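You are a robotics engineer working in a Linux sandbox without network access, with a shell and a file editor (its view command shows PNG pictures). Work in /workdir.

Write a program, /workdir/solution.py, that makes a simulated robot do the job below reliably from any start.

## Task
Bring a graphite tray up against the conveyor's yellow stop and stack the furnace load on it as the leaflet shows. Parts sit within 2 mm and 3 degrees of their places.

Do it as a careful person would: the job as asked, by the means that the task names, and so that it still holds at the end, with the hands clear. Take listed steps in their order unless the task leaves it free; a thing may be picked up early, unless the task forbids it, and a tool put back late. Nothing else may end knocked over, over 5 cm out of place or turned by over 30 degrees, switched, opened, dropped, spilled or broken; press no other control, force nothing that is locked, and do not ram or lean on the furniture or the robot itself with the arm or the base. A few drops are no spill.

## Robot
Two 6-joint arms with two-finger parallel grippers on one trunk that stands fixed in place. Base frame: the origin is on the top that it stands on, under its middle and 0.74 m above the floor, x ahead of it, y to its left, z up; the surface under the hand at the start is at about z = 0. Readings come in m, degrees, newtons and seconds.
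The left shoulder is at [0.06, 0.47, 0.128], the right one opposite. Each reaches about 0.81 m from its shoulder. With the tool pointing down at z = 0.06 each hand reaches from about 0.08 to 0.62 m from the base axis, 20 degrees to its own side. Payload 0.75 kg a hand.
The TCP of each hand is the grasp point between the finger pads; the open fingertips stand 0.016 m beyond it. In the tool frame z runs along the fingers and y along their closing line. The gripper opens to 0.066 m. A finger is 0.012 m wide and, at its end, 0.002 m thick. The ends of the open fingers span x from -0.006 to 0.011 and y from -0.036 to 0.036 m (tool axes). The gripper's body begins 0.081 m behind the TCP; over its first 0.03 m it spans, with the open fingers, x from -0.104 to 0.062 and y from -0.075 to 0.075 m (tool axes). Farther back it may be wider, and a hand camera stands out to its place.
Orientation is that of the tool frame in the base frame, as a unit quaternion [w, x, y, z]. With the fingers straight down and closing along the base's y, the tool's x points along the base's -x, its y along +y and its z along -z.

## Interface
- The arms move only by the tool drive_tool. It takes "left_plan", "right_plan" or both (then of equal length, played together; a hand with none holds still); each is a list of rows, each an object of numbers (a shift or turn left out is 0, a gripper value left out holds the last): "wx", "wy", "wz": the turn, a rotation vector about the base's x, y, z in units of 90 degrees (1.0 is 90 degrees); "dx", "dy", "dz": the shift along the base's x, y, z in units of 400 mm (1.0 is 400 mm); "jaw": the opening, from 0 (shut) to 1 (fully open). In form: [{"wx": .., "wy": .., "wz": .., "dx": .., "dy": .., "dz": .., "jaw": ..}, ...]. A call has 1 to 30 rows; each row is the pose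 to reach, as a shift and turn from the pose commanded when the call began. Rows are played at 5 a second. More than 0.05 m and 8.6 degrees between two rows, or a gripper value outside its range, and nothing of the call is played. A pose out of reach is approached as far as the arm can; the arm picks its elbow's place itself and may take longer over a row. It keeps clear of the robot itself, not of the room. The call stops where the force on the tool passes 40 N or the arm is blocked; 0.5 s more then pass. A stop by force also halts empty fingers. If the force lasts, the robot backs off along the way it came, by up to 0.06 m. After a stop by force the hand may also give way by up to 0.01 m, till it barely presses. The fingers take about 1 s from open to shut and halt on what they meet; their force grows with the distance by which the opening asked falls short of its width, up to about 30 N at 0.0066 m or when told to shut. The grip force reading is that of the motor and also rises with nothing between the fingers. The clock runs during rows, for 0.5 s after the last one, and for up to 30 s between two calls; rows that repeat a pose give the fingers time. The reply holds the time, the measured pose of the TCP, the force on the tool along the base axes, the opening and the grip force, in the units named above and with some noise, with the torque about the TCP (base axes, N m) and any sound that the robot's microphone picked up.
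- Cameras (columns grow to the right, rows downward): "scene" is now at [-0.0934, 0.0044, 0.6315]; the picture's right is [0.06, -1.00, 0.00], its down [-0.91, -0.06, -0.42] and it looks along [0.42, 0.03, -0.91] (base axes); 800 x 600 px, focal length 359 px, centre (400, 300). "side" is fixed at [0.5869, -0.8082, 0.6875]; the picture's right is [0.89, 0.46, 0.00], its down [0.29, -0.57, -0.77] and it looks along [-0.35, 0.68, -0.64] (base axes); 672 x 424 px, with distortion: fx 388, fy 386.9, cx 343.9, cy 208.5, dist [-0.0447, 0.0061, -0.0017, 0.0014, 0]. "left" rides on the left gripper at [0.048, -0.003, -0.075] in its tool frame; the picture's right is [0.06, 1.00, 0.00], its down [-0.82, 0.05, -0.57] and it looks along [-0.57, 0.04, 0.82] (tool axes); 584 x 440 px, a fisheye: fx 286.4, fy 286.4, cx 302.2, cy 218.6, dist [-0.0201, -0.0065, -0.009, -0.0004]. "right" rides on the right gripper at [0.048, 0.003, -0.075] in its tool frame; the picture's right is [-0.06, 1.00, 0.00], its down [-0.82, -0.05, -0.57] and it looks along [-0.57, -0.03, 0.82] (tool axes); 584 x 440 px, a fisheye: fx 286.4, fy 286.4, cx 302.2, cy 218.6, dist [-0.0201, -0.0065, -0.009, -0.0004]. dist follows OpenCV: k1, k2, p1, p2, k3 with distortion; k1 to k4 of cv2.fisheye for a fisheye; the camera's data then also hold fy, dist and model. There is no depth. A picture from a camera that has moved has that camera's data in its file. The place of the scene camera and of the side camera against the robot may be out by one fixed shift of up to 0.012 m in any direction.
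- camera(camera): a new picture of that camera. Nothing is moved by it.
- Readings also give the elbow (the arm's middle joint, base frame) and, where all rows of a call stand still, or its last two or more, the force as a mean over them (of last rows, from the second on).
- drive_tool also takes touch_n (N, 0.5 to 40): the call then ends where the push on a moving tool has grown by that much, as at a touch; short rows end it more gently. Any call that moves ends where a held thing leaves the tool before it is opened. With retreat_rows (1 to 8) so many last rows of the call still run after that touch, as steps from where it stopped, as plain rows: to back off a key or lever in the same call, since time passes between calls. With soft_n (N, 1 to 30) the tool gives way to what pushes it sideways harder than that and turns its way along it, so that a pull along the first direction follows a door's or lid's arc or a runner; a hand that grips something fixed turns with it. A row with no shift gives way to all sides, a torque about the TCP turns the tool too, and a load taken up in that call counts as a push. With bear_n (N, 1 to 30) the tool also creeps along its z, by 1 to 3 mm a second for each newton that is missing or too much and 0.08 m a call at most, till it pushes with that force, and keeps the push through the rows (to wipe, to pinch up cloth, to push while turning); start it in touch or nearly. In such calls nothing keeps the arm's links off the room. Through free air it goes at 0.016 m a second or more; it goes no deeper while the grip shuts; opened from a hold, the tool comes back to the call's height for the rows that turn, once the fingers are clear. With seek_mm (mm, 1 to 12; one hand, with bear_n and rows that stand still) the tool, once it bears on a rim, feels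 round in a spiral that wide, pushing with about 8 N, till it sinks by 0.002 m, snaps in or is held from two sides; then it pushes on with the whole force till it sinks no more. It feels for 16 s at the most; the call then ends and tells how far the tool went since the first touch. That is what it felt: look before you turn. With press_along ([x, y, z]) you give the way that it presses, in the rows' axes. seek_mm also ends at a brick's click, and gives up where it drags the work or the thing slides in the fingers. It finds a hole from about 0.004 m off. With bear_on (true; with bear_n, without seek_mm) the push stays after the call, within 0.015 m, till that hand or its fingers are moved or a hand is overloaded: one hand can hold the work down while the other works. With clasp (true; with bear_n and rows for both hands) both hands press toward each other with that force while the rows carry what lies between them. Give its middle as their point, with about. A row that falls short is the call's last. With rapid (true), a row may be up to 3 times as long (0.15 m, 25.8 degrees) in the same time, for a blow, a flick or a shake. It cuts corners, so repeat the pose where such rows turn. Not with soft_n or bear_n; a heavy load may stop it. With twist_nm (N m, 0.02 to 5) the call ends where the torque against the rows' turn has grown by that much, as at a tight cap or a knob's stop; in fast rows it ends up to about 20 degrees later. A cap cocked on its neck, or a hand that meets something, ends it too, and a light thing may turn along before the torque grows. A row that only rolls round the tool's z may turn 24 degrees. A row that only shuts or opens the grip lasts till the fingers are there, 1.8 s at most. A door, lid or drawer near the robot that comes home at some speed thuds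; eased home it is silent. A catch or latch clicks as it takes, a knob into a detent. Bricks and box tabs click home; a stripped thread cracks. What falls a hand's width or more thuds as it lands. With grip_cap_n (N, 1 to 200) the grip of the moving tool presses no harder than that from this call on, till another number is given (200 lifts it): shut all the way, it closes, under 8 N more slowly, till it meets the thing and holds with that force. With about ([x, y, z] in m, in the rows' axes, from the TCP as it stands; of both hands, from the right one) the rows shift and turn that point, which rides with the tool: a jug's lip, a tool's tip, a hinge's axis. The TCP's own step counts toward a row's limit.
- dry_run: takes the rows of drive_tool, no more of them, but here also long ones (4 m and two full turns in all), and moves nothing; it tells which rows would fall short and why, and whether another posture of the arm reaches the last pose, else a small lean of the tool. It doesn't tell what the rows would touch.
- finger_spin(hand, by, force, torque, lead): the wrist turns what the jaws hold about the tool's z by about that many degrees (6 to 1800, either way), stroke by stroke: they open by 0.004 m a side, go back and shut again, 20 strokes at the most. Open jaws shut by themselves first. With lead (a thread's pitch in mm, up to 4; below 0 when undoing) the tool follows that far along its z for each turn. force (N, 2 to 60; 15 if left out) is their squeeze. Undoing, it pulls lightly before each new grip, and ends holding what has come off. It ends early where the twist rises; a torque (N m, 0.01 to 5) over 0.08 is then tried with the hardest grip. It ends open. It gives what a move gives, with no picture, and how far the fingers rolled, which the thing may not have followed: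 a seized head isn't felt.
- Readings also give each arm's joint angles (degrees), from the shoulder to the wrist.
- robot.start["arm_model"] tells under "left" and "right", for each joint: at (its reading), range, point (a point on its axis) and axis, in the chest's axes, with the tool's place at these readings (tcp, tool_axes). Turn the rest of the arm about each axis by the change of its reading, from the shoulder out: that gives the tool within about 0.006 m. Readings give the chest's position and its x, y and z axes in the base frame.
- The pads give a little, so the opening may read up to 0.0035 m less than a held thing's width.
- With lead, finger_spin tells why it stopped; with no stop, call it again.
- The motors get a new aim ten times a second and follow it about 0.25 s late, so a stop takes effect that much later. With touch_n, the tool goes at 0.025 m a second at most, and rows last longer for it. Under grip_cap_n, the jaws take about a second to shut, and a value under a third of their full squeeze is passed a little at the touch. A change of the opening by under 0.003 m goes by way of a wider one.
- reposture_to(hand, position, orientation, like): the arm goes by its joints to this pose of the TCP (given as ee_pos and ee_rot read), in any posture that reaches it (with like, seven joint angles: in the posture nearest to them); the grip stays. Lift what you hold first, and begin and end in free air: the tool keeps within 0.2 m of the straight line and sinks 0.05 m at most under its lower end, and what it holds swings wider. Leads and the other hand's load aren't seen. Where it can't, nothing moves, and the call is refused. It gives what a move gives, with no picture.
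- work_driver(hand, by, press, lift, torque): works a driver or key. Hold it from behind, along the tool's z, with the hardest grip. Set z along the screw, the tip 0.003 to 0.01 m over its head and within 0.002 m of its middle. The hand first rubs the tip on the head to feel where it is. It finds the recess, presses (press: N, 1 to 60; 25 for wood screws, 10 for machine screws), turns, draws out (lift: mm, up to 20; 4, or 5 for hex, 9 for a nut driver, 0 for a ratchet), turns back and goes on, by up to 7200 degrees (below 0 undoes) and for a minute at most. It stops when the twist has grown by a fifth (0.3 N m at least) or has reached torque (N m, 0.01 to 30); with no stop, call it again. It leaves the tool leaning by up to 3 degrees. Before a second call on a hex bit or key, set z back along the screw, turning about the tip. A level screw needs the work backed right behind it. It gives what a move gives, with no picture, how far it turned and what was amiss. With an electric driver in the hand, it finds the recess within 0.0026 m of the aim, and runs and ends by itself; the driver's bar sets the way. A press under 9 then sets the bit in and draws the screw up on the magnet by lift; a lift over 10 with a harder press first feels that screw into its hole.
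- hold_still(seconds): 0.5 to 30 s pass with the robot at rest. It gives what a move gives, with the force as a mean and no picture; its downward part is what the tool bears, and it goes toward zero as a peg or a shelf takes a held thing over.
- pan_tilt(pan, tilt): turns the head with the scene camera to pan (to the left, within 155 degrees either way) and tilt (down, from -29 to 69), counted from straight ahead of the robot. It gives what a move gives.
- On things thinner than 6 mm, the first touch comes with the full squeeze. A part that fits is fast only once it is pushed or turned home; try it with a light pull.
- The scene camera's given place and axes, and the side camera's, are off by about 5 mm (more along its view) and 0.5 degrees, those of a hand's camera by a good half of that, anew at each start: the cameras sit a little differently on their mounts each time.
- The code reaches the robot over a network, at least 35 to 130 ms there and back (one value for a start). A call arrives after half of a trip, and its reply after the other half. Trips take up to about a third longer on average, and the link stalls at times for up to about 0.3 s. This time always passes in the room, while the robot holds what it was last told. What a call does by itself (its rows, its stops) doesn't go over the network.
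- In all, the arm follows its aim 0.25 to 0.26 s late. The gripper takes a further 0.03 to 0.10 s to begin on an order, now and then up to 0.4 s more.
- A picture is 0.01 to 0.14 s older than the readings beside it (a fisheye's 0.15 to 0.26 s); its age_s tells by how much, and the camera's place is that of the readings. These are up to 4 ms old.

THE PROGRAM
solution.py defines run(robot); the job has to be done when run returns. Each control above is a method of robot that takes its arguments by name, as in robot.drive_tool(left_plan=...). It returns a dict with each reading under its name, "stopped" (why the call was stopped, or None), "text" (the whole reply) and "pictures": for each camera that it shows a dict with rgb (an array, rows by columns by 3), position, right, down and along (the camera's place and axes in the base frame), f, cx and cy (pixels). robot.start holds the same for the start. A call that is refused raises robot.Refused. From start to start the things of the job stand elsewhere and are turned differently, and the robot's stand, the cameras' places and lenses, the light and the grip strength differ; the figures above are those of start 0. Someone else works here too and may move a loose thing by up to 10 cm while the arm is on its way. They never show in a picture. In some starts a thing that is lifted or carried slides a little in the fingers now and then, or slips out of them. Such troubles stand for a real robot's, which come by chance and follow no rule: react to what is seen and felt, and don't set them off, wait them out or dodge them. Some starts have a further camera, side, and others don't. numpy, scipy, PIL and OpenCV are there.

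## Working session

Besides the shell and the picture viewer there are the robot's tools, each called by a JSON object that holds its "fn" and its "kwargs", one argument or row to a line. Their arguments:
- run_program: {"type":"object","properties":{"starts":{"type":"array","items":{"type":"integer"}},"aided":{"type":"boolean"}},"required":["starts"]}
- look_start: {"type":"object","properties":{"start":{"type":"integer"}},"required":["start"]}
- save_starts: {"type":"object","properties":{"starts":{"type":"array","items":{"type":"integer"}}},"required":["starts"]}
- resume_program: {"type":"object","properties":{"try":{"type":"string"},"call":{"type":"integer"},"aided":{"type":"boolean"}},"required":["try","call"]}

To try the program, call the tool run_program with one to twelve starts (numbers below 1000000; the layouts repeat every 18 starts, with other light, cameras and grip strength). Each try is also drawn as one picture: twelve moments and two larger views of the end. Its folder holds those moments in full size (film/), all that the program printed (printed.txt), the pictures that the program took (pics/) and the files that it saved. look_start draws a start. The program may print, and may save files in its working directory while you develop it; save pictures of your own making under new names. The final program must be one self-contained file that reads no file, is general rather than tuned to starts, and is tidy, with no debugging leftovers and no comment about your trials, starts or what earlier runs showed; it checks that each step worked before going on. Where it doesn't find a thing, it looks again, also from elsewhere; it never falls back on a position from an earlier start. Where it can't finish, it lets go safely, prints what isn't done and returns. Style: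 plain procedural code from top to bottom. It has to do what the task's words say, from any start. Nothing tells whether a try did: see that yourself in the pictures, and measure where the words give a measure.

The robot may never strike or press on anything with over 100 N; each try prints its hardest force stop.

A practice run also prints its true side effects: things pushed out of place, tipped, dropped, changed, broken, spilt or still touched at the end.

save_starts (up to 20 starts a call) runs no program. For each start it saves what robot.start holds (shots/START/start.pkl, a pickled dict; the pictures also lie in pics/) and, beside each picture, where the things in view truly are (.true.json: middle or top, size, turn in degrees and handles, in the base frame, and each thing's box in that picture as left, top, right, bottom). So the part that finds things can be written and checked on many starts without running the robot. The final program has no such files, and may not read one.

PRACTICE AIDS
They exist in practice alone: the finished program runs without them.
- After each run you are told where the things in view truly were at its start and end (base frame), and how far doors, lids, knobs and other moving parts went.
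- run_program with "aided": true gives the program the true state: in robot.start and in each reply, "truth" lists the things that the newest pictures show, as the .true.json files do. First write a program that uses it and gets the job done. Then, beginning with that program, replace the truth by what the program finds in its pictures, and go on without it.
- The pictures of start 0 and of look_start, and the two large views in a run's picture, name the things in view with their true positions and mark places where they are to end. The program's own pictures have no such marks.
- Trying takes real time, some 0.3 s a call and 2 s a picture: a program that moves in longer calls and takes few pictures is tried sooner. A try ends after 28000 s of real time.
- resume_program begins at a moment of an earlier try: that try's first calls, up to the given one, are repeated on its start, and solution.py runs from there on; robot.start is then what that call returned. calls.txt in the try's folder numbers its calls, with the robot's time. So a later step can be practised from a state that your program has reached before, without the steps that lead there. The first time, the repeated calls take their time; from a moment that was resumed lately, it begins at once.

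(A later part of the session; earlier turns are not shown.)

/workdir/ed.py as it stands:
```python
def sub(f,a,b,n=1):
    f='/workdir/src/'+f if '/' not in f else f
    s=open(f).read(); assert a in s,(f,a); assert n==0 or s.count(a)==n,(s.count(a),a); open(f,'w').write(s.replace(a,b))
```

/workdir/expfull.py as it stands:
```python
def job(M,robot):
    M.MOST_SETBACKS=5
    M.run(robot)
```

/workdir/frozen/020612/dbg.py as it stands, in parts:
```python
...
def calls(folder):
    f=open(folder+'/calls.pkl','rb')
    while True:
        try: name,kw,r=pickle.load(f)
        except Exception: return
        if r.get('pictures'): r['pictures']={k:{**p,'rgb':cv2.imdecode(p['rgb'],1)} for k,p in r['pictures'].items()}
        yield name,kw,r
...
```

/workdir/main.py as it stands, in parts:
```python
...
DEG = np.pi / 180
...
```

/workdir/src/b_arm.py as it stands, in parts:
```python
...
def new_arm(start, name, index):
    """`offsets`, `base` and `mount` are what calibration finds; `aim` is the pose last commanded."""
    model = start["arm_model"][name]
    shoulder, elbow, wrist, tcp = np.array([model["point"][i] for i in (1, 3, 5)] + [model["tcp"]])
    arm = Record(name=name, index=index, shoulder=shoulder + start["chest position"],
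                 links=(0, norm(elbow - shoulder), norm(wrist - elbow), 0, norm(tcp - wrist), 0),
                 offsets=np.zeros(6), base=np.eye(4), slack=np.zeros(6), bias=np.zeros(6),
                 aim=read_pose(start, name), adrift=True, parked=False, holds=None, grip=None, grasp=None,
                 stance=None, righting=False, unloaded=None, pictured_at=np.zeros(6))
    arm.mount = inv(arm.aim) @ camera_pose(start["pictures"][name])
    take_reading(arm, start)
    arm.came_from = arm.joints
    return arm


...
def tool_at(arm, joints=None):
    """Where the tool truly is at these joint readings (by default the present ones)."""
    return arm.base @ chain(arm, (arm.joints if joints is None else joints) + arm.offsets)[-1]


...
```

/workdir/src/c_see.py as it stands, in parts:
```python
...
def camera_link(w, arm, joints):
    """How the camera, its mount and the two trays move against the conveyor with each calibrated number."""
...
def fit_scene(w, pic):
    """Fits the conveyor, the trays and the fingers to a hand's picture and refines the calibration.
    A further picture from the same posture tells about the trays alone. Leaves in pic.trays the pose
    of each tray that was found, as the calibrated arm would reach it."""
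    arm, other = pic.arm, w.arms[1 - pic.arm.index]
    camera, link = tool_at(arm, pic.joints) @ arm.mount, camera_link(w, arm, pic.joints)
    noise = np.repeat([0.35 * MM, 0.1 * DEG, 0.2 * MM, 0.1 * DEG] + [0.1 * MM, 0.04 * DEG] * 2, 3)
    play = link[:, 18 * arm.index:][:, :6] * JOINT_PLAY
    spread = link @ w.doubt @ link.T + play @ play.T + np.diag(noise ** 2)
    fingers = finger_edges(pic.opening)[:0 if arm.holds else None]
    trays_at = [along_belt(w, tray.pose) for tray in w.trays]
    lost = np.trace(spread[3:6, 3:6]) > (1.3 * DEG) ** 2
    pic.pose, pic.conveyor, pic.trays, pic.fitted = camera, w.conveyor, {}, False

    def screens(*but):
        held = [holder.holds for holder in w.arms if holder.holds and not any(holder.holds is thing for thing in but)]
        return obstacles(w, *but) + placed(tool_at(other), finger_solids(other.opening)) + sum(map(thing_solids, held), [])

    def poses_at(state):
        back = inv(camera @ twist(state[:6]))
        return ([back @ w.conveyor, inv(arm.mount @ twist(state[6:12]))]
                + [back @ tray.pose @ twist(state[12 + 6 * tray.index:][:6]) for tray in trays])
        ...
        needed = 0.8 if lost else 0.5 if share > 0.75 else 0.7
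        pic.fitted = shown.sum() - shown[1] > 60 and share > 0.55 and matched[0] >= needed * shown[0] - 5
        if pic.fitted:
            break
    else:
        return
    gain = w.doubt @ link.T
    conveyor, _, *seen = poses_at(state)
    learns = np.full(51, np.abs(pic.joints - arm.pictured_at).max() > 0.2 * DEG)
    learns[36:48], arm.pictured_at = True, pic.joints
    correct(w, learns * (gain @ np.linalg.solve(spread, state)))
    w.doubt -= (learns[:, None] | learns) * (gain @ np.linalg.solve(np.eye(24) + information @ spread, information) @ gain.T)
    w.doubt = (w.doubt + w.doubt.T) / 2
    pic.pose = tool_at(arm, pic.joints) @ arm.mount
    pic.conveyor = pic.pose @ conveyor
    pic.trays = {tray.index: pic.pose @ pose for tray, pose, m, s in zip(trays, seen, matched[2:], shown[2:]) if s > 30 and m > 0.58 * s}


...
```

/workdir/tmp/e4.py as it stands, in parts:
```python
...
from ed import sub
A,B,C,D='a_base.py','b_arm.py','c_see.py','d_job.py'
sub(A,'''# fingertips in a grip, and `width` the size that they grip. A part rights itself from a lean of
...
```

```bash
cd /workdir; cat hooks.py ed.py tmp/sn.py tmp/dump2.py tmp/t_off.py; cat dbg.py | head -60
```

```text
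"""Development prints, patched over the program's functions."""
import numpy as np, time
np.set_printoptions(suppress=True,precision=2,linewidth=200)
def install(M,robot):
    def wrap(name,after,before=None):
        f=getattr(M,name,None)
        if f is None: return
        def g(*a,**k):
            try: before and before(*a,**k)
            except Exception as e: print('hook',name,repr(e))
            r=f(*a,**k)
            try: after and after(r,*a,**k)
            except Exception as e: print('hook',name,repr(e))
            return r
        setattr(M,name,g)
    def P(*a): print(f'[{robot.n} {robot.t:.0f}s]',*a,flush=True)
    M.P=P; D=np.degrees; mm=lambda p:p[:3,3]*1000
    def truth(name,near):
        c=[t for t in (robot.truth or []) if name in t['name']]
        if not c: return None
        t=min(c,key=lambda t:np.linalg.norm(np.array(t['centre'])-near[:3]))
        return ([round(1000*v) for v in t['centre']],t['tilt'],t['yaw']) if np.hypot(*(np.array(t['centre'][:2])-near[:2]))<0.03 else None
    M.truth=truth
    def desc(p): return f"{p.kind}({','.join(str(round(v*1000)) for v in M.centre_of(p))} lean {D(M.lean_of(p.pose)):.0f} to {D(np.arctan2(p.pose[1,2],p.pose[0,2])):.0f})"
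    M.desc=desc
    def ph(pic,w,arm):
        pic.n=robot.n
        P('photo',arm.name,pic.fitted,'off',(M.carry(w.conveyor@M.inv(pic.conveyor),M.tool_at(arm)[:3,3])*1000-mm(M.tool_at(arm))).round(1) if pic.fitted else '',pic.matched/(pic.shown+1e-9),pic.shown.astype(int),{k:(mm(M.inv(pic.conveyor)@v),D(M.turn_of(M.inv(pic.conveyor)@v))) for k,v in pic.trays.items()}.__repr__().replace('array','')) if hasattr(pic,'matched') else P('photo',arm.name)
    wrap('photo',ph)
    def cal(r,w,arm,v): P('CAL',arm.name,[int(100*p.matched[0]/p.shown[0]) for p in r],D(arm.offsets),'mount',mm(arm.mount),'base',(M.carry(arm.base,arm.shoulder)-arm.shoulder)*1000,D(M.turn_of(arm.base)))
    wrap('calibrate',cal)
    wrap('find_conveyor',lambda r,w:P('conveyor',mm(w.conveyor),D(M.turn_of(w.conveyor))))
    wrap('find_card',lambda r,w,p:P('card',r,mm(w.card),D(M.turn_of(w.card))))
    wrap('note_parts',lambda r,w,p:P('parts',len(w.parts),''.join(sorted(q.kind[0] for q in M.loose_parts(w))),*[f'ODD {desc(q)} {truth(q.kind,M.centre_of(q))}' for q in M.loose_parts(w) if M.fallen(q) or q.pose[2,3]>.02]))
    def tv(r,w,arm,goal,o=None): P('travel',arm.name,mm(M.tool_at(arm,goal)),'q',D(goal).round(),'miss',D(arm.joints-goal))
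    wrap('travel',tv)
    n0=[0]
    def st0(*a,**k): n0[0]=robot.n
    def st(r,w,arm,goal,*a,**k): P('settle',robot.n-n0[0],'miss',mm(M.tool_at(arm))-mm(M.tool_at(arm,goal)),'bias',D(arm.bias))
    wrap('settle',st,st0)
    wrap('descend',lambda r,w,arm,pose,*a:P('descend miss',mm(M.tool_at(arm))-mm(pose),D(M.turn_of(M.tool_at(arm)@M.inv(pose))),'tilt',round(180-D(M.lean_of(pose)))))
    wrap('close_on',lambda r,w,arm,t,*a:P('CLOSED',t.kind,round(arm.opening*1000,1),'grip',mm(arm.grip),arm.grip[:3,2]))
    wrap('pick',None,lambda w,arm,part,*a:P('PICK',arm.name,desc(part),truth(part.kind,M.centre_of(part))))
    wrap('measure_grip',lambda r,w,arm,pic:P('inhand',r,mm(arm.grip),D(arm.grip[:2,2]),'grasp',mm(arm.grasp)))
    def lo(r,w,arm,target,*a):
        P('LOWERED',arm.holds.kind,mm(arm.holds.pose)-mm(target),'lean',D(arm.holds.pose[:2,2]),'tool',round(180-D(M.lean_of(M.tool_at(arm)))),'F',arm.reading[arm.name+'_ft_force'])
    wrap('lower_onto',lo)
    def sp(f,w,pic,place):
        if f.clear: P('  sight',place.kind,mm(place.seat)[:2],f'pic {pic.n} sight {f.sight:.2f} match {f.match:.2f} lean {D(f.lean):.1f}','T' if f.telling else '',truth(place.kind,mm(place.tray.pose@place.seat)/1000+(0,0,.01)))
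    wrap('sight_place',sp)
    wrap('guide',lambda r,w,p,*a:P('guided',mm(w.arms[0].holds.pose)-mm(p),D(M.turn_of(w.arms[0].holds.pose@M.inv(p))),'bias',D(w.arms[0].bias)))
    wrap('sight_tray',lambda r,w,t,p:P('SIGHT',mm(M.inv(r)@t.pose),D(M.turn_of(M.inv(r)@t.pose)),'tool',mm(M.tool_at(w.arms[0])),'F',w.arms[0].reading['left_ft_force'],truth('tray',t.pose[:3,3])))
    wrap('release_tray',lambda r,w,t:P('TRAY SET',mm(M.inv(w.conveyor)@t.pose),D(M.turn_of(M.inv(w.conveyor)@t.pose)),truth('tray',t.pose[:3,3])))
    wrap('refind_tray',lambda r,w,t:P('REFOUND',mm(t.pose),D(M.turn_of(t.pose)),truth('tray',t.pose[:3,3])))
    wrap('push_tray',None,lambda w,t,way:P('PUSH',way))
    oft=M.fit_thing
    def ft(w,pic,kind,pose,*a):
        r=oft(w,pic,kind,pose,*a)
        if __import__('sys')._getframe(1).f_code.co_name=='descend': P('  last look',f'{r.sight:.2f} {r.match:.2f}',mm(r.pose)-mm(pose))
        return r
    M.fit_thing=ft
    wrap('put_aside',lambda r,w,arm,t:P('ASIDE'))
    wrap('recover',lambda r,w:P('RECOVERED',len(w.parts)))
    wrap('inspect',lambda r,w,p:P('INSPECTED',[q.done for q in p]),lambda w,p:P('INSPECT'))
    wrap('survey',lambda r,w:P('SURVEY',len(w.parts),''.join(sorted(q.kind[0] for q in w.parts))))
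    for s in ('make_room','square_up','stack_tray'): wrap(s,None,lambda w,s=s:P(s.upper()))
def sub(f,a,b,n=1):
    f='/workdir/src/'+f if '/' not in f else f
    s=open(f).read(); assert a in s,(f,a); assert n==0 or s.count(a)==n,(s.count(a),a); open(f,'w').write(s.replace(a,b))
from ov import *
import pickle,glob
def snap(run,n):
    n,v,p,truth,stack=pickle.load(open(f'/workdir/tmp/snap/{run}/{n}.pkl','rb'))
    w=M.Record(**v); old=M.Record(**p); arm=old.arm
    pic=M.develop(old.lens,arm); pic.__dict__.update(p); pic.n=n; pic.truth=truth; pic.stack=stack
    return w,pic
def numbers(run): return sorted(int(f.split('/')[-1][:-4]) for f in glob.glob(f'/workdir/tmp/snap/{run}/*.pkl'))
def crop(pic,im,k,point,half=45):
    c=(M.pixels_of(pic,point)*k).astype(int); h=half*k
    return cv2.warpAffine(im,np.float32([[1,0,h-c[0]],[0,1,h-c[1]]]),(2*h,2*h))
def label(im,s):
    for i,l in enumerate(s.split('\n')): cv2.putText(im,l,(3,12+13*i),0,.4,(255,255,0),1)
    return im
# replays a run with its frozen code; stores a snapshot of the world before each fit_scene made by photo()
import os; os.environ['OMP_NUM_THREADS']='1'
import sys,pickle,copy,io,contextlib,re,cv2
run=sys.argv[1]; fz=re.search(r"frozen/\d+",open(run+'/solution.py').read()).group(0); sys.path.insert(0,'/workdir/'+fz)
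import main as M,dbg,exp,hooks,numpy as np
cv2.setNumThreads(1)
r=dbg.Replay(run); hooks.install(M,r); op=M.photo; d='tmp/snap/'+run.rstrip('/').split('/')[-1]; os.makedirs(d,exist_ok=True); limit=int(sys.argv[2]) if len(sys.argv)>2 else 1e9
def ph(w,arm):
    if r.n>limit: raise dbg.End('limit')
    pic=op(w,arm)
    v={k:x for k,x in vars(w).items() if k!='robot'}; p={k:x for k,x in vars(pic).items() if k not in('soft','rays','inside','classes')}
    stack=[f.function for f in __import__('inspect').stack(0)[1:7] if f.function not in('g','attempt')]
    pickle.dump((r.n,v,p,r.truth,stack),open(f'{d}/{r.n}.pkl','wb')); return pic
M.photo=ph
with contextlib.redirect_stdout(io.StringIO()):
    try: exp.job(M,r)
    except (dbg.End,M.Setback) as e: print('END',str(e)[:50],file=sys.stderr)
from sn import *
import collections
R=collections.defaultdict(list)
for run in sys.argv[1:]:
    seen=set()
    for n in numbers(run):
        w,pic=snap(run,n)
        if pic.stack[0]!='seat' or pic.arm.holds or (run.startswith('013') and n>330) or (run=='015_start41' and n>375) or (run=='015_start43' and n>230): continue
        tool=M.tool_at(pic.arm); ps=[p for p in w.parts if p.place]
        p=min(ps,key=lambda p:norm(M.centre_of(p)-carry(tool,(0,0,.06))))
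        T=pic.truth; c=M.centre_of(p)
        tp=[t for t in T if p.kind in t['name'] and norm(np.array(t['centre'])-c)<.015]
        tt=[t for t in T if 'tray' in t['name'] and norm(np.array(t['centre'])-p.place.tray.pose[:3,3]-(0,0,.007))<.015]
        if not tp or not tt: continue
        yaw=np.radians(tt[0]['yaw']+90); e=np.array(tp[0]['centre'])[:2]-tt[0]['centre'][:2]-(M.spin(2,yaw)@p.place.seat)[:2,3]
        fw=-tool[:2,0]/norm(tool[:2,0]); sd=np.array([-fw[1],fw[0]])
        R[p.kind].append((180-np.degrees(M.lean_of(tool)),e@fw*1000,e@sd*1000,pic.arm.index))
print(tp[0])
for k,v in R.items():
    v=np.array(v)
    for a,b in ((0,3),(3,12),(12,18),(18,40)):
        s=v[(v[:,0]>=a)&(v[:,0]<b)]
        if len(s): print(k,a,b,len(s),s.mean(0),s.std(0))
"""Development wrapper: records replies so that a run can be replayed offline."""
import pickle, time, sys, os, traceback, numpy as np, cv2
class Tap:
    def __init__(s, robot):
        s._r=robot; s.start=robot.start; s.Refused=robot.Refused; s.n=0; s.t=0; s.f=open('calls.pkl','wb'); s._put('start',{},robot.start); s.truth=robot.start.get('truth')
    def _put(s,name,kw,r):
        r=dict(r)
        if r.get('pictures'): r['pictures']={k:{**p,'rgb':cv2.imencode('.png',np.asarray(p['rgb']))[1]} for k,p in r['pictures'].items()}
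        pickle.dump((name,kw,r),s.f); s.f.flush()
    def __getattr__(s,name):
        def call(**kw):
            r=getattr(s._r,name)(**kw); s.n+=1; s.t=r.get('t',s.t); s.truth=r.get('truth',s.truth); s._put(name,kw,r); return r
        return call
def calls(folder):
    f=open(folder+'/calls.pkl','rb')
    while True:
        try: name,kw,r=pickle.load(f)
        except Exception: return
        if r.get('pictures'): r['pictures']={k:{**p,'rgb':cv2.imdecode(p['rgb'],1)} for k,p in r['pictures'].items()}
        yield name,kw,r
class End(BaseException): pass
class Replay:
    class Refused(Exception): pass
    def __init__(s,folder):
        s.it=calls(folder); s.start=next(s.it)[2]; s.n=0; s.t=0; s.truth=s.start.get('truth')
    def __getattr__(s,name):
        def call(**kw):
            try: n,k,r=next(s.it)
            except StopIteration: raise End('end')
            if n!=name: raise End(f'diverged at {s.n}: {name} vs {n}')
            s.n+=1; s.t=r.get('t',s.t); s.truth=r.get('truth',s.truth); return r
        return call
```

```bash
cd /workdir; cat > tmp/e5.py <<'EOF'
import sys; sys.path.insert(0,'/workdir')
from ed import sub
sub('c_see.py','''    A further picture from the same posture tells about the trays alone. Leaves in pic.trays the pose
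    of each tray that was found, as the calibrated arm would reach it."""
    arm, other = pic.arm, w.arms[1 - pic.arm.index]
    camera, link = tool_at(arm, pic.joints) @ arm.mount, camera_link(w, arm, pic.joints)
''','''    A further picture from the same posture starts where the last one ended, and tells about the trays
    alone. Leaves in pic.trays the pose of each tray that was found, as the calibrated arm would reach it."""
    arm, other = pic.arm, w.arms[1 - pic.arm.index]
    repeated = np.abs(pic.joints - arm.pictured_at).max() < 0.2 * DEG
    pic.pose, link = tool_at(arm, pic.joints) @ arm.mount, camera_link(w, arm, pic.joints)
    camera = pic.pose @ arm.unexplained if repeated else pic.pose
''')
sub('c_see.py','''    pic.pose, pic.conveyor, pic.trays, pic.fitted = camera, w.conveyor, {}, False
''','''    pic.conveyor, pic.trays, pic.fitted = pic.pose @ inv(camera) @ w.conveyor, {}, False
''')
sub('c_see.py','''    learns = np.full(51, np.abs(pic.joints - arm.pictured_at).max() > 0.2 * DEG)
    learns[36:48], arm.pictured_at = True, pic.joints
''','''    learns = np.full(51, not repeated)
    learns[36:48] = True
''')
sub('c_see.py','''    pic.conveyor = pic.pose @ conveyor
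''','''    pic.conveyor = pic.pose @ conveyor
    arm.pictured_at, arm.unexplained = pic.joints, inv(pic.pose) @ w.conveyor @ inv(conveyor)
''')
sub('b_arm.py','''unloaded=None, pictured_at=np.zeros(6))''','''unloaded=None, pictured_at=np.zeros(6), unexplained=np.eye(4))''')
EOF
python3 tmp/e5.py; grep -n "pictured_at" src/*.py; sh mk.sh expfull.py; python3 -c "import main"
```

```text
src/b_arm.py:21:                 stance=None, righting=False, unloaded=None, pictured_at=np.zeros(6), unexplained=np.eye(4))
src/c_see.py:235:    repeated = np.abs(pic.joints - arm.pictured_at).max() < 0.2 * DEG
src/c_see.py:285:    arm.pictured_at, arm.unexplained = pic.joints, inv(pic.pose) @ w.conveyor @ inv(conveyor)
```

{"fn": "run_program", "kwargs": {
  "starts": [40,41,43,37,38,39],
  "aided": true
}}

```text
start 40: the program ran to its end; ended at 1254 s after 594 calls; force stops 0; side effects: none; picture: runs/016_start40/film.png
truly, at the start (base frame, m): pocketed graphite tray middle [0.3, 0.165, 0.06], turned -89.0 degrees; pocketed graphite tray middle [0.3, 0.448, 0.06], turned -91.0 degrees; thick iron ring middle [0.226, -0.187, 0.007], turned 127.0 degrees; flanged iron bush middle [0.408, -0.176, 0.011], turned -10.0 degrees; thick iron ring middle [0.106, -0.076, 0.007], turned -85.0 degrees; flanged iron bush middle [0.429, -0.242, 0.011], turned 94.0 degrees; thick iron ring middle [0.109, -0.269, 0.007], turned 20.0 degrees; flanged iron bush middle [0.322, -0.391, 0.011], turned 65.0 degrees; thick iron ring middle [0.327, -0.088, 0.007], turned 112.0 degrees; flanged iron bush middle [0.484, -0.035, 0.011], turned 13.0 degrees; thick iron ring middle [0.347, -0.21, 0.007], turned -175.0 degrees; flanged iron bush middle [0.324, -0.445,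 0.011], turned -178.0 degrees; thick iron ring middle [0.283, -0.158, 0.007], turned 35.0 degrees; flanged iron bush middle [0.479, -0.098, 0.011], turned -55.0 degrees; ceramic post middle [0.478, -0.409, 0.02], turned 112.0 degrees; ceramic post middle [0.164, 0.018, 0.02], turned -38.0 degrees
truly, at the end (base frame, m): pocketed graphite tray middle [0.299, 0.079, 0.06], turned -90.0 degrees; pocketed graphite tray middle [0.299, 0.08, 0.098], turned -90.0 degrees; thick iron ring middle [0.252, 0.138, 0.057], turned 149.0 degrees; flanged iron bush middle [0.347, 0.138, 0.099], turned 64.0 degrees; thick iron ring middle [0.348, 0.137, 0.057], turned -70.0 degrees; flanged iron bush middle [0.251, 0.081, 0.099], turned 143.0 degrees; thick iron ring middle [0.348, 0.022, 0.057], turned 24.0 degrees; flanged iron bush middle [0.346, 0.079, 0.099], turned 116.0 degrees; thick iron ring middle [0.252, 0.021, 0.057], turned 95.0 degrees; flanged iron bush middle [0.251, 0.022, 0.099], turned 28.0 degrees; thick iron ring middle [0.252, 0.08, 0.057], turned -146.0 degrees; flanged iron bush middle [0.346, 0.02, 0.099], turned -132.0 degrees; thick iron ring middle [0.348, 0.079, 0.057], turned 42.0 degrees; flanged iron bush middle [0.251, 0.139, 0.099], turned -26.0 degrees; ceramic post middle [0.234, 0.184, 0.07], turned -155.0 degrees; ceramic post middle [0.366, 0.183, 0.07], turned -74.0 degrees
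[594 1254s] travel right [ 340.  -470.1  220. ] q [  1. -93.  96.  -2.  89.   7.] miss [ 0.09 -0.58  0.1  -0.17 -0.13 -0.03]
The load is stacked against the stop.

start 41: the program ran to its end; ended at 1194 s after 591 calls; force stops 0; side effects: none; picture: runs/016_start41/film.png
truly, at the start (base frame, m): pocketed graphite tray middle [0.3, 0.065, 0.06], turned -89.0 degrees; pocketed graphite tray middle [0.3, 0.348, 0.06], turned -91.0 degrees; thick iron ring middle [0.135, -0.171, 0.007], turned -69.0 degrees; flanged iron bush middle [0.414, -0.27, 0.011], turned 44.0 degrees; thick iron ring middle [0.168, -0.284, 0.007], turned -144.0 degrees; flanged iron bush middle [0.551, -0.517, 0.011], turned 25.0 degrees; thick iron ring middle [0.133, -0.347, 0.007], turned -61.0 degrees; flanged iron bush middle [0.438, -0.382, 0.011], turned 80.0 degrees; thick iron ring middle [0.259, -0.202, 0.007], turned -161.0 degrees; flanged iron bush middle [0.433, 0.05, 0.011], turned 90.0 degrees; thick iron ring middle [0.302, -0.267, 0.007], turned 154.0 degrees; flanged iron bush middle [0.1, -0.049, 0.011], turned 160.0 degrees; thick iron ring middle [0.298, -0.388, 0.007], turned 29.0 degrees; flanged iron bush middle [0.202, -0.355, 0.011], turned 108.0 degrees; ceramic post middle [0.233, -0.536, 0.02], turned -36.0 degrees; ceramic post middle [0.308, -0.471, 0.02], turned -60.0 degrees
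truly, at the end (base frame, m): pocketed graphite tray middle [0.3, -0.021, 0.06], turned -90.0 degrees; pocketed graphite tray middle [0.3, -0.021, 0.098], turned -90.0 degrees; thick iron ring middle [0.251, 0.037, 0.057], turned -76.0 degrees; flanged iron bush middle [0.349, -0.02, 0.099], turned 67.0 degrees; thick iron ring middle [0.349, 0.037, 0.057], turned -142.0 degrees; flanged iron bush middle [0.252, -0.078, 0.099], turned 98.0 degrees; flanged iron bush middle [0.253, -0.02, 0.099], turned 127.0 degrees; thick iron ring middle [0.252, -0.077, 0.057], turned 169.0 degrees; flanged iron bush middle [0.348, 0.038, 0.099], turned 22.0 degrees; thick iron ring middle [0.252, -0.021, 0.057], turned 176.0 degrees; flanged iron bush middle [0.252, 0.038, 0.099], turned 122.0 degrees; thick iron ring middle [0.347, -0.021, 0.057], turned 67.0 degrees; flanged iron bush middle [0.349, -0.078, 0.099], turned 128.0 degrees; ceramic post middle [0.234, -0.124, 0.07], turned 62.0 degrees; ceramic post middle [0.234, 0.084, 0.07], turned 38.0 degrees; ceramic post middle [0.365, 0.083, 0.07], turned -176.0 degrees
[591 1194s] travel right [ 339.9 -469.9  220. ] q [ -2. -94.  96.   4.  88.  -3.] miss [ 0.11 -0.17 -0.3  -0.09  0.1  -0.15]
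The load is stacked against the stop.

start 43: the program ran to its end; ended at 1124 s after 550 calls; force stops 0; side effects: none; picture: runs/016_start43/film.png
truly, at the start (base frame, m): pocketed graphite tray middle [0.3, 0.115, 0.06], turned -89.0 degrees; pocketed graphite tray middle [0.3, 0.398, 0.06], turned -91.0 degrees; thick iron ring middle [0.075, -0.187, 0.007], turned -10.0 degrees; flanged iron bush middle [0.577, -0.31, 0.011], turned 161.0 degrees; thick iron ring middle [0.151, -0.224, 0.007], turned 161.0 degrees; flanged iron bush middle [0.177, -0.157, 0.011], turned -132.0 degrees; thick iron ring middle [0.047, -0.323, 0.007], turned -81.0 degrees; flanged iron bush middle [0.489, -0.445, 0.011], turned -147.0 degrees; thick iron ring middle [0.213, -0.233, 0.007], turned 144.0 degrees; flanged iron bush middle [0.238, -0.328, 0.011], turned -125.0 degrees; thick iron ring middle [0.411, -0.261, 0.007], turned 172.0 degrees; flanged iron bush middle [0.529, -0.179, 0.011], turned 40.0 degrees; thick iron ring middle [0.157, -0.371, 0.007], turned 103.0 degrees; flanged iron bush middle [0.496, -0.337, 0.011], turned -114.0 degrees; ceramic post middle [0.532, -0.101, 0.02], turned 149.0 degrees; ceramic post middle [0.369, -0.146, 0.02], turned 104.0 degrees
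truly, at the end (base frame, m): pocketed graphite tray middle [0.3, 0.029, 0.06], turned -90.0 degrees; pocketed graphite tray middle [0.301, 0.03, 0.098], turned -90.0 degrees; thick iron ring middle [0.253, 0.087, 0.057], turned -31.0 degrees; flanged iron bush middle [0.35, 0.089, 0.099], turned -148.0 degrees; thick iron ring middle [0.349, 0.03, 0.057], turned 137.0 degrees; flanged iron bush middle [0.252, 0.089, 0.099], turned -134.0 degrees; thick iron ring middle [0.348, -0.029, 0.057], turned -126.0 degrees; flanged iron bush middle [0.252, -0.028, 0.099], turned -79.0 degrees; thick iron ring middle [0.252, 0.03, 0.057], turned 154.0 degrees; flanged iron bush middle [0.348, 0.03, 0.099], turned -111.0 degrees; thick iron ring middle [0.349, 0.088, 0.057], turned -158.0 degrees; flanged iron bush middle [0.348, -0.029, 0.099], turned 75.0 degrees; flanged iron bush middle [0.253, 0.03, 0.099], turned -61.0 degrees; ceramic post middle [0.235, -0.075, 0.07], turned 156.0 degrees; ceramic post middle [0.366, -0.075, 0.07], turned 82.0 degrees; ceramic post middle [0.234, 0.133, 0.07], turned 174.0 degrees
[550 1124s] travel right [ 340.  -469.9  220. ] q [  1. -94.  97.  -3.  87.   4.] miss [ 0.12 -0.5   0.29  0.3  -0.19 -0.33]
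The load is stacked against the stop.

start 37: the program ran to its end; ended at 1067 s after 527 calls; force stops 0; side effects: none; picture: runs/016_start37/film.png
truly, at the start (base frame, m): pocketed graphite tray middle [0.301, 0.131, 0.06], turned -90.0 degrees; pocketed graphite tray middle [0.3, 0.398, 0.06], turned -91.0 degrees; thick iron ring middle [0.111, -0.181, 0.007], turned -156.0 degrees; flanged iron bush middle [0.407, -0.139, 0.011], turned -103.0 degrees; thick iron ring middle [0.227, -0.298, 0.007], turned 14.0 degrees; flanged iron bush middle [0.553, -0.199, 0.011], turned -36.0 degrees; thick iron ring middle [0.164, -0.341, 0.007], turned 158.0 degrees; flanged iron bush middle [0.141, -0.079, 0.011], turned 13.0 degrees; thick iron ring middle [0.339, -0.176, 0.007], turned -91.0 degrees; flanged iron bush middle [0.43, -0.28, 0.011], turned 25.0 degrees; thick iron ring middle [0.251, -0.242, 0.007], turned -174.0 degrees; flanged iron bush middle [0.42, -0.014, 0.011], turned -117.0 degrees; thick iron ring middle [0.322, -0.251, 0.007], turned -130.0 degrees; flanged iron bush middle [0.174, -0.401, 0.011], turned -168.0 degrees; ceramic post middle [0.378, -0.302, 0.02], turned 89.0 degrees; ceramic post middle [0.323, -0.437, 0.02], turned 31.0 degrees
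truly, at the end (base frame, m): pocketed graphite tray middle [0.299, 0.029, 0.06], turned -90.0 degrees; pocketed graphite tray middle [0.298, 0.03, 0.098], turned -90.0 degrees; thick iron ring middle [0.25, 0.028, 0.057], turned -169.0 degrees; flanged iron bush middle [0.346, -0.028, 0.099], turned -155.0 degrees; thick iron ring middle [0.347, 0.087, 0.057], turned 29.0 degrees; flanged iron bush middle [0.346, 0.03, 0.099], turned -15.0 degrees; thick iron ring middle [0.346, -0.029, 0.057], turned 166.0 degrees; flanged iron bush middle [0.347, 0.087, 0.099], turned 46.0 degrees; thick iron ring middle [0.251, 0.087, 0.057], turned -68.0 degrees; flanged iron bush middle [0.25, 0.031, 0.099], turned 70.0 degrees; thick iron ring middle [0.347, 0.03, 0.057], turned -174.0 degrees; flanged iron bush middle [0.25, 0.088, 0.099], turned -48.0 degrees; thick iron ring middle [0.251, -0.03, 0.057], turned -100.0 degrees; flanged iron bush middle [0.248, -0.029, 0.099], turned -168.0 degrees; ceramic post middle [0.232, -0.074, 0.07], turned 136.0 degrees; ceramic post middle [0.364, -0.075, 0.07], turned 98.0 degrees
[527 1067s] travel right [ 340.  -470.1  220. ] q [ -2. -94.  96.   4.  89.  -6.] miss [-0.03 -0.55 -0.32  0.61  0.18  0.11]
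The load is stacked against the stop.

start 38: the program ran to its end; ended at 376 s after 183 calls; force stops 0; side effects: none; picture: runs/016_start38/film.png
truly, at the start (base frame, m): pocketed graphite tray middle [0.3, 0.115, 0.06], turned -89.0 degrees; pocketed graphite tray middle [0.3, 0.398, 0.06], turned -91.0 degrees; thick iron ring middle [0.164, -0.165, 0.007], turned -174.0 degrees; flanged iron bush middle [0.571, -0.225, 0.011], turned -143.0 degrees; thick iron ring middle [0.127, -0.242, 0.007], turned -179.0 degrees; flanged iron bush middle [0.292, -0.408, 0.011], turned 163.0 degrees; thick iron ring middle [0.26, -0.287, 0.007], turned -168.0 degrees; flanged iron bush middle [0.521, -0.304, 0.011], turned 30.0 degrees; thick iron ring middle [0.387, -0.189, 0.007], turned -68.0 degrees; flanged iron bush middle [0.349, -0.49, 0.011], turned -112.0 degrees; thick iron ring middle [0.295, -0.159, 0.007], turned -37.0 degrees; flanged iron bush middle [0.548, -0.125, 0.011], turned -28.0 degrees; thick iron ring middle [0.466, -0.341, 0.007], turned 75.0 degrees; flanged iron bush middle [0.094, -0.145, 0.011], turned 109.0 degrees; ceramic post middle [0.245, -0.129, 0.02], turned -69.0 degrees; ceramic post middle [0.392, -0.138, 0.02], turned 55.0 degrees
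truly, at the end (base frame, m): pocketed graphite tray middle [0.3, 0.029, 0.06], turned -90.0 degrees; pocketed graphite tray middle [0.3, 0.398, 0.06], turned -91.0 degrees; thick iron ring middle [0.164, -0.165, 0.007], turned -174.0 degrees; flanged iron bush middle [0.571, -0.225, 0.011], turned -143.0 degrees; thick iron ring middle [0.127, -0.242, 0.007], turned -179.0 degrees; flanged iron bush middle [0.292, -0.408, 0.011], turned 163.0 degrees; thick iron ring middle [0.26, -0.287, 0.007], turned -168.0 degrees; flanged iron bush middle [0.521, -0.304, 0.011], turned 30.0 degrees; thick iron ring middle [0.387, -0.189, 0.007], turned -68.0 degrees; flanged iron bush middle [0.349, -0.49, 0.011], turned -112.0 degrees; thick iron ring middle [0.295, -0.159, 0.007], turned -37.0 degrees; flanged iron bush middle [0.548, -0.125, 0.011], turned -28.0 degrees; thick iron ring middle [0.466, -0.341, 0.007], turned 75.0 degrees; flanged iron bush middle [0.094, -0.145, 0.011], turned 109.0 degrees; ceramic post middle [0.245, -0.129, 0.02], turned -69.0 degrees; ceramic post middle [0.392, -0.138, 0.02], turned 55.0 degrees
[183 376s] travel right [ 339.8 -470.   220. ] q [ -2. -93.  92.   1.  92.  -7.] miss [-0.11 -0.67  0.44 -0.22  0.17  0.01]
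Not done: loading the rings; setting the posts and the second tray; loading the bushes.

start 39: the program ran to its end; ended at 1131 s after 552 calls; force stops 0; side effects: none; picture: runs/016_start39/film.png
truly, at the start (base frame, m): pocketed graphite tray middle [0.3, 0.115, 0.06], turned -89.0 degrees; pocketed graphite tray middle [0.3, 0.398, 0.06], turned -91.0 degrees; thick iron ring middle [0.048, -0.081, 0.007], turned -107.0 degrees; flanged iron bush middle [0.169, 0.15, 0.011], turned 71.0 degrees; thick iron ring middle [0.177, -0.225, 0.007], turned -144.0 degrees; flanged iron bush middle [0.353, -0.226, 0.011], turned 31.0 degrees; thick iron ring middle [0.191, -0.392, 0.007], turned -3.0 degrees; flanged iron bush middle [0.61, -0.364, 0.011], turned -179.0 degrees; thick iron ring middle [0.241, -0.219, 0.007], turned -96.0 degrees; flanged iron bush middle [0.612, -0.294, 0.011], turned -81.0 degrees; thick iron ring middle [0.22, -0.157, 0.007], turned -163.0 degrees; flanged iron bush middle [0.55, -0.208, 0.011], turned -109.0 degrees; thick iron ring middle [0.265, -0.355, 0.007], turned -149.0 degrees; flanged iron bush middle [0.566, -0.153, 0.011], turned -66.0 degrees; ceramic post middle [0.372, -0.316, 0.02], turned -64.0 degrees; ceramic post middle [0.31, -0.147, 0.02], turned -92.0 degrees
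truly, at the end (base frame, m): pocketed graphite tray middle [0.298, 0.029, 0.06], turned -90.0 degrees; pocketed graphite tray middle [0.298, 0.03, 0.098], turned -90.0 degrees; thick iron ring middle [0.251, -0.028, 0.057], turned -152.0 degrees; flanged iron bush middle [0.346, 0.088, 0.099], turned 19.0 degrees; thick iron ring middle [0.25, 0.089, 0.057], turned -129.0 degrees; flanged iron bush middle [0.25, 0.032, 0.099], turned 62.0 degrees; thick iron ring middle [0.346, -0.029, 0.057], turned 13.0 degrees; flanged iron bush middle [0.346, 0.03, 0.099], turned -134.0 degrees; thick iron ring middle [0.347, 0.088, 0.057], turned -97.0 degrees; flanged iron bush middle [0.345, -0.029, 0.099], turned -148.0 degrees; thick iron ring middle [0.347, 0.03, 0.057], turned -176.0 degrees; flanged iron bush middle [0.251, 0.088, 0.099], turned -66.0 degrees; thick iron ring middle [0.251, 0.03, 0.057], turned -102.0 degrees; flanged iron bush middle [0.249, -0.028, 0.099], turned -42.0 degrees; ceramic post middle [0.232, 0.134, 0.07], turned -29.0 degrees; ceramic post middle [0.232, -0.074, 0.07], turned -115.0 degrees
[552 1131s] travel right [ 340.1 -469.9  220. ] q [ -1. -94.  97.   2.  88.   2.] miss [-0.21 -0.44 -0.22 -0.19  0.42 -0.12]
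The load is stacked against the stop.
```

```bash
cd /workdir; for s in 37 38 39 40 41 43; do echo == $s; grep -E "Setback|INSPECTED|ASIDE|PUSH|REFOUND|Giving|Traceback|Error" runs/016_start$s/log.txt | cut -c1-150; done
```

```text
== 37
[56 130s] ASIDE
[83 185s] PUSH [ 0 -1  0]
[237 476s] INSPECTED [True, True, True, True, True, True]
[254 514s] ASIDE
[355 716s] INSPECTED [True, True, True, True, True, True, True, True, True, True]
[525 1060s] INSPECTED [True, True, True, True, True, True]
== 38
[63 151s] PUSH [1. 0. 0.]
[83 181s] PUSH [ 0 -1  0]
[102 209s] PUSH [-1.  0.  0.]
Setback: the ring is no longer where it was.
Setback: the right hand missed the ring.
Setback: the right hand missed the ring.
Setback: the right hand missed the ring.
Setback: the right hand missed the ring.
Setback: the right hand missed the ring.
Giving up: the right hand missed the ring.
== 39
[67 156s] PUSH [ 0 -1  0]
Setback: the right hand missed the ring.
Setback: the right hand missed the ring.
Setback: the ring has been moved.
[255 523s] INSPECTED [True, True, True, True, True, True]
[272 556s] ASIDE
[375 759s] INSPECTED [True, True, True, True, True, True, True, True, True, True]
[550 1124s] INSPECTED [True, True, True, True, True, True]
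== 40
[64 147s] PUSH [ 0 -1  0]
[235 481s] INSPECTED [True, True, True, True, True, True]
[276 569s] ASIDE
[357 733s] INSPECTED [True, True, True, True, True, True, True, True, True, True]
Setback: the left arm was stopped (stopped in row 14 (left hand): the held thing left the tool; the commanded pose is now the measured one).
[382 794s] REFOUND [305.09 446.45  52.94] [ 0.    0.02 -0.4 ] ([298, 448, 60], 0, -90.0)
[392 811s] INSPECTED [True, True, True, True, True, True, True, True, True, True]
[440 920s] ASIDE
[592 1247s] INSPECTED [True, True, True, True, True, True]
== 41
[62 145s] ASIDE
[90 206s] PUSH [ 0 -1  0]
[249 505s] INSPECTED [True, True, True, True, True, True]
Setback: the tray cannot be made out.
[290 589s] ASIDE
[297 606s] REFOUND [297.26 -23.24  53.02] [ 0.02 -0.01  0.47] ([300, -21, 60], 0, -90.0)
[374 754s] INSPECTED [True, True, True, True, True, True, True, True, True, True]
[589 1188s] INSPECTED [True, True, True, True, True, True]
== 43
[67 155s] PUSH [ 0 -1  0]
[227 465s] INSPECTED [True, True, True, True, True, True]
[246 508s] ASIDE
[346 705s] INSPECTED [True, True, True, True, True, True, True, True, True, True]
[360 737s] REFOUND [292.33 366.    52.97] [-0.01  0.01 -0.06] ([299, 368, 60], 0, -91.0)
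Setback: the bush cannot be set down as it is held.
[405 837s] ASIDE
[548 1117s] INSPECTED [True, True, True, True, True, True]
```

```bash
cd /workdir; tail -n 60 runs/016_start38/log.txt | cut -c1-220; grep -E "SIGHT|TRAY SET|SQUARE" runs/016_start39/log.txt | cut -c1-200
```

```text
[126 260s] RECOVERED 16
[126 260s] PICK right ring(456,-346,9 lean 0 to 84) ([466, -341, 7], 0, 75.0)
[127 264s] travel right [ 430.66 -352.61   69.27] q [ 17. -80. 112.  -1.  34.  -3.] miss [-0.13  0.32  0.03  0.03  0.23 -0.15]
[128 264s] photo right False off  [0.   0.49] [ 0 75] {}
[128 264s] parts 16 bbbbbbpppprrrrrr
[131 272s] settle 2 miss [ 0.4  -0.57 -0.66] bias [-0.08 -0.74 -0.34  0.17 -0.17 -0.18]
[132 272s] photo right False off  [0.  0.5] [ 0 74] {}
[132 272s]   last look 1.00 0.70 [-0.4  -0.05  0.28]
[134 276s] descend miss [ 0.32 -2.09  0.58] [ 0.14 -0.11 -0.39] tilt 25
Setback: the right hand missed the ring.
[137 282s] RECOVERED 16
[137 282s] PICK right ring(381,-194,6 lean 0 to 58) ([387, -189, 7], 0, -68.0)
[138 288s] travel right [ 358.47 -207.29   66.7 ] q [ 43. -78. 110.  -9.  35.  15.] miss [ 0.1   0.03  0.25 -0.06 -0.41  0.18]
[139 288s] photo right False off  [0.93 0.55] [15 75] {}
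[139 288s] parts 16 bbbbbbpppprrrrrr
[140 290s] travel right [ 352.97 -212.24   65.91] q [ 43. -79. 112. -10.  34.  15.] miss [-0.27  0.09  0.07 -0.13 -0.1   0.21]
[141 290s] photo right False off  [0.89 0.53] [10 75] {}
[141 290s] parts 16 bbbbbbpppprrrrrr
[144 298s] settle 2 miss [-1.08  0.43 -0.38] bias [-0.07 -0.82 -0.46 -0.05  0.01 -0.16]
[145 298s] photo right False off  [0.77 0.51] [ 7 74] {}
[145 298s]   last look 1.00 0.77 [0.25 0.05 0.07]
[147 302s] descend miss [ 1.89 -2.41  0.1 ] [-0.17 -0.14 -0.01] tilt 25
Setback: the right hand missed the ring.
[150 308s] RECOVERED 16
[150 308s] PICK right ring(259,-292,6 lean 0 to 66) ([260, -287, 7], 0, -168.0)
[151 313s] travel right [ 240.94 -310.     66.26] q [  38. -109.  139.    6.   36.  -16.] miss [-0.4  -0.79  0.1   0.18 -0.07 -0.58]
[152 313s] photo right True off [0.7 2.3 2.1] [0.9 0.5] [66 75] {}
[152 313s] parts 16 bbbbbbpppprrrrrr
[153 316s] travel right [ 234.45 -317.52   66.89] q [  38. -111.  141.    6.   37.  -16.] miss [-0.05 -0.62  0.05 -0.19  0.24  0.36]
[154 316s] photo right False off  [0.89 0.5 ] [53 75] {}
[154 316s] parts 16 bbbbbbpppprrrrrr
[157 323s] settle 2 miss [-0.4  -0.38 -0.5 ] bias [-0.23 -0.43 -0.49 -0.06  0.05 -0.04]
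[158 323s] photo right False off  [0.  0.5] [ 0 74] {}
[158 323s]   last look 1.00 0.84 [ 0.23 -0.65  0.68]
[160 328s] descend miss [-1.76 -1.45 -1.18] [-0.45  0.44  0.12] tilt 25
Setback: the right hand missed the ring.
[163 334s] RECOVERED 16
[163 334s] PICK right ring(161,-178,7 lean 0 to -13) ([164, -165, 7], 0, -174.0)
[164 339s] travel right [ 154.58 -203.46   67.09] q [  67. -100.  133.    6.   33.  -17.] miss [-0.4   0.07  0.18 -0.16 -0.25  0.01]
[165 339s] photo right True off [ 0.4 -0.6 -0.5] [0.74 0.51] [92 75] {}
[165 339s] parts 16 bbbbbbpppprrrrrr
[167 344s] settle 1 miss [ 0.21 -0.47 -1.09] bias [ 0.2  -0.57 -0.66 -0.41  0.25  0.36]
[168 344s] photo right True off [ 0.1 -0.2 -0. ] [0.75 0.55] [64 74] {}
[168 344s]   last look 1.00 0.84 [ 0.21 -0.29  0.21]
[170 348s] descend miss [-1.48  0.71  0.57] [-0.2  -0.07  0.33] tilt 25
Setback: the right hand missed the ring.
[173 354s] RECOVERED 16
[173 354s] PICK right ring(286,-168,5 lean 0 to 63) ([295, -159, 7], 0, -37.0)
[174 359s] travel right [ 267.3  -186.65   65.37] q [ 55. -86. 120.  -8.  33.  11.] miss [ 0.25  0.15 -0.35 -0.61  0.41  0.53]
[175 359s] photo right False off  [0.63 0.5 ] [142  75] {}
[175 359s] parts 16 bbbbbbpppprrrrrr
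[177 364s] settle 1 miss [-0.23 -0.67 -0.99] bias [ 0.16 -0.61 -0.73 -0.27  0.41  0.25]
[178 364s] photo right False off  [0.62 0.51] [81 74] {}
[178 364s]   last look 1.00 0.79 [-0.05 -0.35  0.46]
[179 367s] descend miss [-0.32  0.5   1.02] [-0.3   0.25  0.21] tilt 25
Setback: the right hand missed the ring.
Giving up: the right hand missed the ring.
[182 372s] travel left [339.8 470.  220. ] q [ -1. -93.  95.   3.  88.  -1.] miss [-0.28 -0.29 -0.42 -0.19  0.42 -0.08]
[183 376s] travel right [ 339.8 -470.   220. ] q [ -2. -93.  92.   1.  92.  -7.] miss [-0.11 -0.67  0.44 -0.22  0.17  0.01]
Not done: loading the rings; setting the posts and the second tray; loading the bushes.
[64 148s] TRAY SET [ -1.22 128.32  52.51] [-0.21  0.21 -0.37] ([299, 35, 60], 0, -90.0)
[64 148s] SQUARE_UP
[67 156s] SIGHT [-1.14  5.85 -0.47] [-0.18  0.22 -0.4 ] tool [338.79 469.04 221.67] F [5.7, -0.5, 2.4] ([299, 35, 60], 0, -90.0)
[74 172s] SIGHT [-1.23  5.87 -0.49] [-0.18  0.22 -0.42] tool [302.08  79.57  74.25] F [-4.5, 6.3, 0.1] ([299, 35, 60], 0, -90.0)
[76 174s] SIGHT [-1.18  1.5  -0.49] [-0.19  0.22 -0.43] tool [303.48  75.33  74.73] F [-2.7, 6.1, 0.1] ([299, 31, 60], 0, -90.0)
[78 176s] SIGHT [-1.14  0.83 -0.5 ] [-0.19  0.22 -0.41] tool [304.09  74.52  73.54] F [-2.7, 8.1, -0.2] ([299, 30, 60], 0, -90.0)
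[80 178s] SIGHT [-1.4   0.28 -0.53] [-0.19  0.22 -0.03] tool [305.11  73.73  72.73] F [-4.8, 10.6, 1.3] ([298, 29, 60], 0, -90.0)
[82 180s] SIGHT [-1.37  0.27 -0.54] [-0.19  0.22 -0.05] tool [305.44  73.64  72.43] F [-6.1, 13.1, 1.1] ([298, 29, 60], 0, -90.0)
[84 182s] SIGHT [-1.37  0.25 -0.54] [-0.19  0.23 -0.04] tool [306.46  73.77  71.42] F [-7.0, 16.5, 0.4] ([298, 29, 60], 0, -90.0)
[87 187s] SIGHT [-1.37  0.24 -0.54] [-0.18  0.22 -0.02] tool [308.15  95.43 113.54] F [-0.2, -1.3, -4.0] ([298, 29, 60], 0, -90.0)
[375 759s] SQUARE_UP
[378 768s] SIGHT [-1.28  0.52 -0.12] [-0.05  0.18 -0.24] tool [340.17 468.58 223.09] F [4.6, -0.1, 2.6] ([298, 29, 60], 0, -90.0)
[394 806s] SIGHT [-0.24  0.38 28.33] [0.45 0.05 0.32] tool [300.5   27.07 140.42] F [-4.3, 9.1, -7.8] ([298, 30, 126], 0, -90.0)
[396 808s] SIGHT [ 1.98 -0.72 21.89] [-0.23  0.03  0.1 ] tool [302.87  26.31 133.87] F [2.8, -5.4, -2.1] ([300, 29, 118], 0, -90.0)
[400 817s] SIGHT [-0.21  0.81 -0.37] [-0.14  0.07 -0.14] tool [300.36  27.36 112.39] F [-4.0, 8.3, 0.2] ([298, 30, 98], 0, -90.0)
[405 822s] TRAY SET [ -1.43 123.76  89.82] [-0.04  0.1  -0.43] ([298, 30, 98], 0, -90.0)
```

```bash
cd /workdir; grep -E "CAL|conveyor|card" runs/016_start38/log.txt | cut -c1-220; python3 - <<'EOF'
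import dbg
for s in (38,39):
    print(s)
    for i,(n,kw,r) in enumerate(dbg.calls(f'runs/016_start{s}')):
        if n=='drive_tool':
            for h in ('left','right'):
                p=kw.get(h+'_plan')
                if p and p[-1].get('jaw')==0 and len(p)==1 and i<260: print(i,h,r[h+'_grip_width'],r[h+'_finger_force'],r[h+'_ee_pos'],r[h+'_ft_force'])
EOF
```

```text
[5 11s] conveyor [301.94 -89.02   0.  ] [0.   0.   0.15]
[15 34s] CAL left [91, 90, 94, 94, 91] [ 1.07  0.31 -0.16 -2.13 -0.04  0.85] mount [ 45.33  -3.09 -77.  ] base [-2.75 -0.67 -1.34] [-0.36  0.1   0.04]
[24 58s] CAL right [96, 87, 73, 91] [ 2.33 -0.31  2.15  0.41 -3.52  8.6 ] mount [ 49.13   2.26 -92.35] base [  5.59 -11.08  -7.6 ] [-0.4  -0.19  0.1 ]
[26 66s] card True [452.9  128.29   0.  ] [0.   0.   2.68]
38
48 left 0.0141 22.1 [0.3014, 0.1105, 0.0762] [-1.8, 3.6, 3.6]
135 right 0.0 17.2 [0.451, -0.3542, 0.0379] [-3.8, -0.8, 0.7]
148 right 0.0 15.7 [0.3774, -0.2085, 0.0375] [-2.8, -2.0, 1.0]
161 right 0.0001 15.2 [0.2479, -0.3062, 0.0363] [1.1, -0.3, 0.6]
171 right 0.0 14.8 [0.1651, -0.1853, 0.0388] [-0.7, -2.8, 0.3]
180 right 0.0 11.7 [0.2896, -0.1792, 0.0383] [-1.2, -3.0, 1.7]
39
49 left 0.0136 32.9 [0.298, 0.1127, 0.0792] [1.4, -0.8, 6.1]
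95 right 0.0002 23.9 [0.2572, -0.3604, 0.0278] [0.1, -0.7, 3.1]
105 right 0.0001 25.1 [0.2194, -0.1643, 0.03] [-1.1, -2.3, 3.4]
116 right 0.0279 33.1 [0.2384, -0.2255, 0.0281] [-3.3, -3.4, 3.5]
140 right 0.0283 32.7 [0.1767, -0.2307, 0.0261] [-0.1, -0.2, 2.7]
164 right 0.0286 33.2 [0.2244, -0.1523, 0.0267] [0.2, -0.6, 4.5]
191 right 0.0284 33.5 [0.2796, -0.3444, 0.027] [0.8, 0.0, 7.0]
216 right 0.0285 33.2 [0.1954, -0.3214, 0.0252] [0.8, 0.9, 3.8]
237 right 0.0288 32.3 [0.0516, -0.089, 0.0262] [-0.3, -3.6, 1.3]
```

```bash
cd /workdir; python3 tmp/dump2.py runs/016_start38; ls tmp/snap/016_start38 | sort -n | tr '\n' ' '; cat tmp/v1.py tmp/ov.py
```

```text
7.pkl 9.pkl 11.pkl 13.pkl 15.pkl 18.pkl 20.pkl 22.pkl 24.pkl 26.pkl 28.pkl 30.pkl 32.pkl 34.pkl 36.pkl 38.pkl 40.pkl 42.pkl 47.pkl 53.pkl 59.pkl 60.pkl 63.pkl 70.pkl 72.pkl 74.pkl 76.pkl 78.pkl 80.pkl 83.pkl 89.pkl 91.pkl 93.pkl 95.pkl 97.pkl 99.pkl 102.pkl 108.pkl 110.pkl 112.pkl 114.pkl 116.pkl 118.pkl 121.pkl 125.pkl 128.pkl 132.pkl 139.pkl 141.pkl 145.pkl 152.pkl 154.pkl 158.pkl 165.pkl 168.pkl 175.pkl 178.pkl from sn import *
tiles=[]
for a in sys.argv[1:]:
    run,n=a.split(':'); w,pic=snap(run,int(n))
    items=[(pic.conveyor,M.conveyor_edges,(255,0,0))]+[(M.tray_in(w,pic,t),M.tray_edges,(0,255,255)) for t in w.trays[:1]]
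    im=overlay(pic,items,2); raw=overlay(pic,[],2)
    c=carry(w.trays[0].pose,(0,-.06,0))
    tiles+= [label(crop(pic,raw,2,c,160),a),crop(pic,im,2,c,160)]
sheet(tiles,2)
import os; os.environ['OMP_NUM_THREADS']='1'
import sys; sys.path.insert(0,'/workdir')
import numpy as np, cv2, main as M, dbg, hooks, importlib
from main import MM,DEG,inv,carry,frame,norm
np.set_printoptions(suppress=True,precision=2,linewidth=200)
def overlay(pic,items,k=1,gamma=.7):
    im=cv2.resize((255*(pic.rgb/255)**gamma).astype(np.uint8),None,fx=k,fy=k,interpolation=cv2.INTER_CUBIC)
    for pose,f,col in items:
        e=f(carry(inv(pose),pic.pose[:3,3])); e=e[e[:,7]>0]
        for p in M.pixels_of(pic,carry(pose,M.middles(e))):
            if abs(p).max()<2000: cv2.circle(im,tuple(np.round(p*k+(k-1)/2).astype(int).tolist()),0 if k<2 else 1,col,-1)
    return im
def sheet(tiles,cols,name='tmp/m.png'):
    tiles=tiles+[tiles[0]*0]*(-len(tiles)%cols)
    cv2.imwrite(name,np.vstack([np.hstack(tiles[i:i+cols]) for i in range(0,len(tiles),cols)])[...,::-1])
def replay(run,exp,on_photo,quiet=True):
    import io,contextlib
    importlib.reload(M)
    r=dbg.Replay(run); hooks.install(M,r); op=M.photo
    def photo(w,arm):
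        pic=op(w,arm); on_photo(w,arm,pic,r); return pic
    M.photo=photo
    with contextlib.redirect_stdout(io.StringIO() if quiet else sys.stdout):
        try: importlib.import_module(exp).job(M,r)
        except (dbg.End,M.Setback) as e: print('END',e,file=sys.stderr)
```

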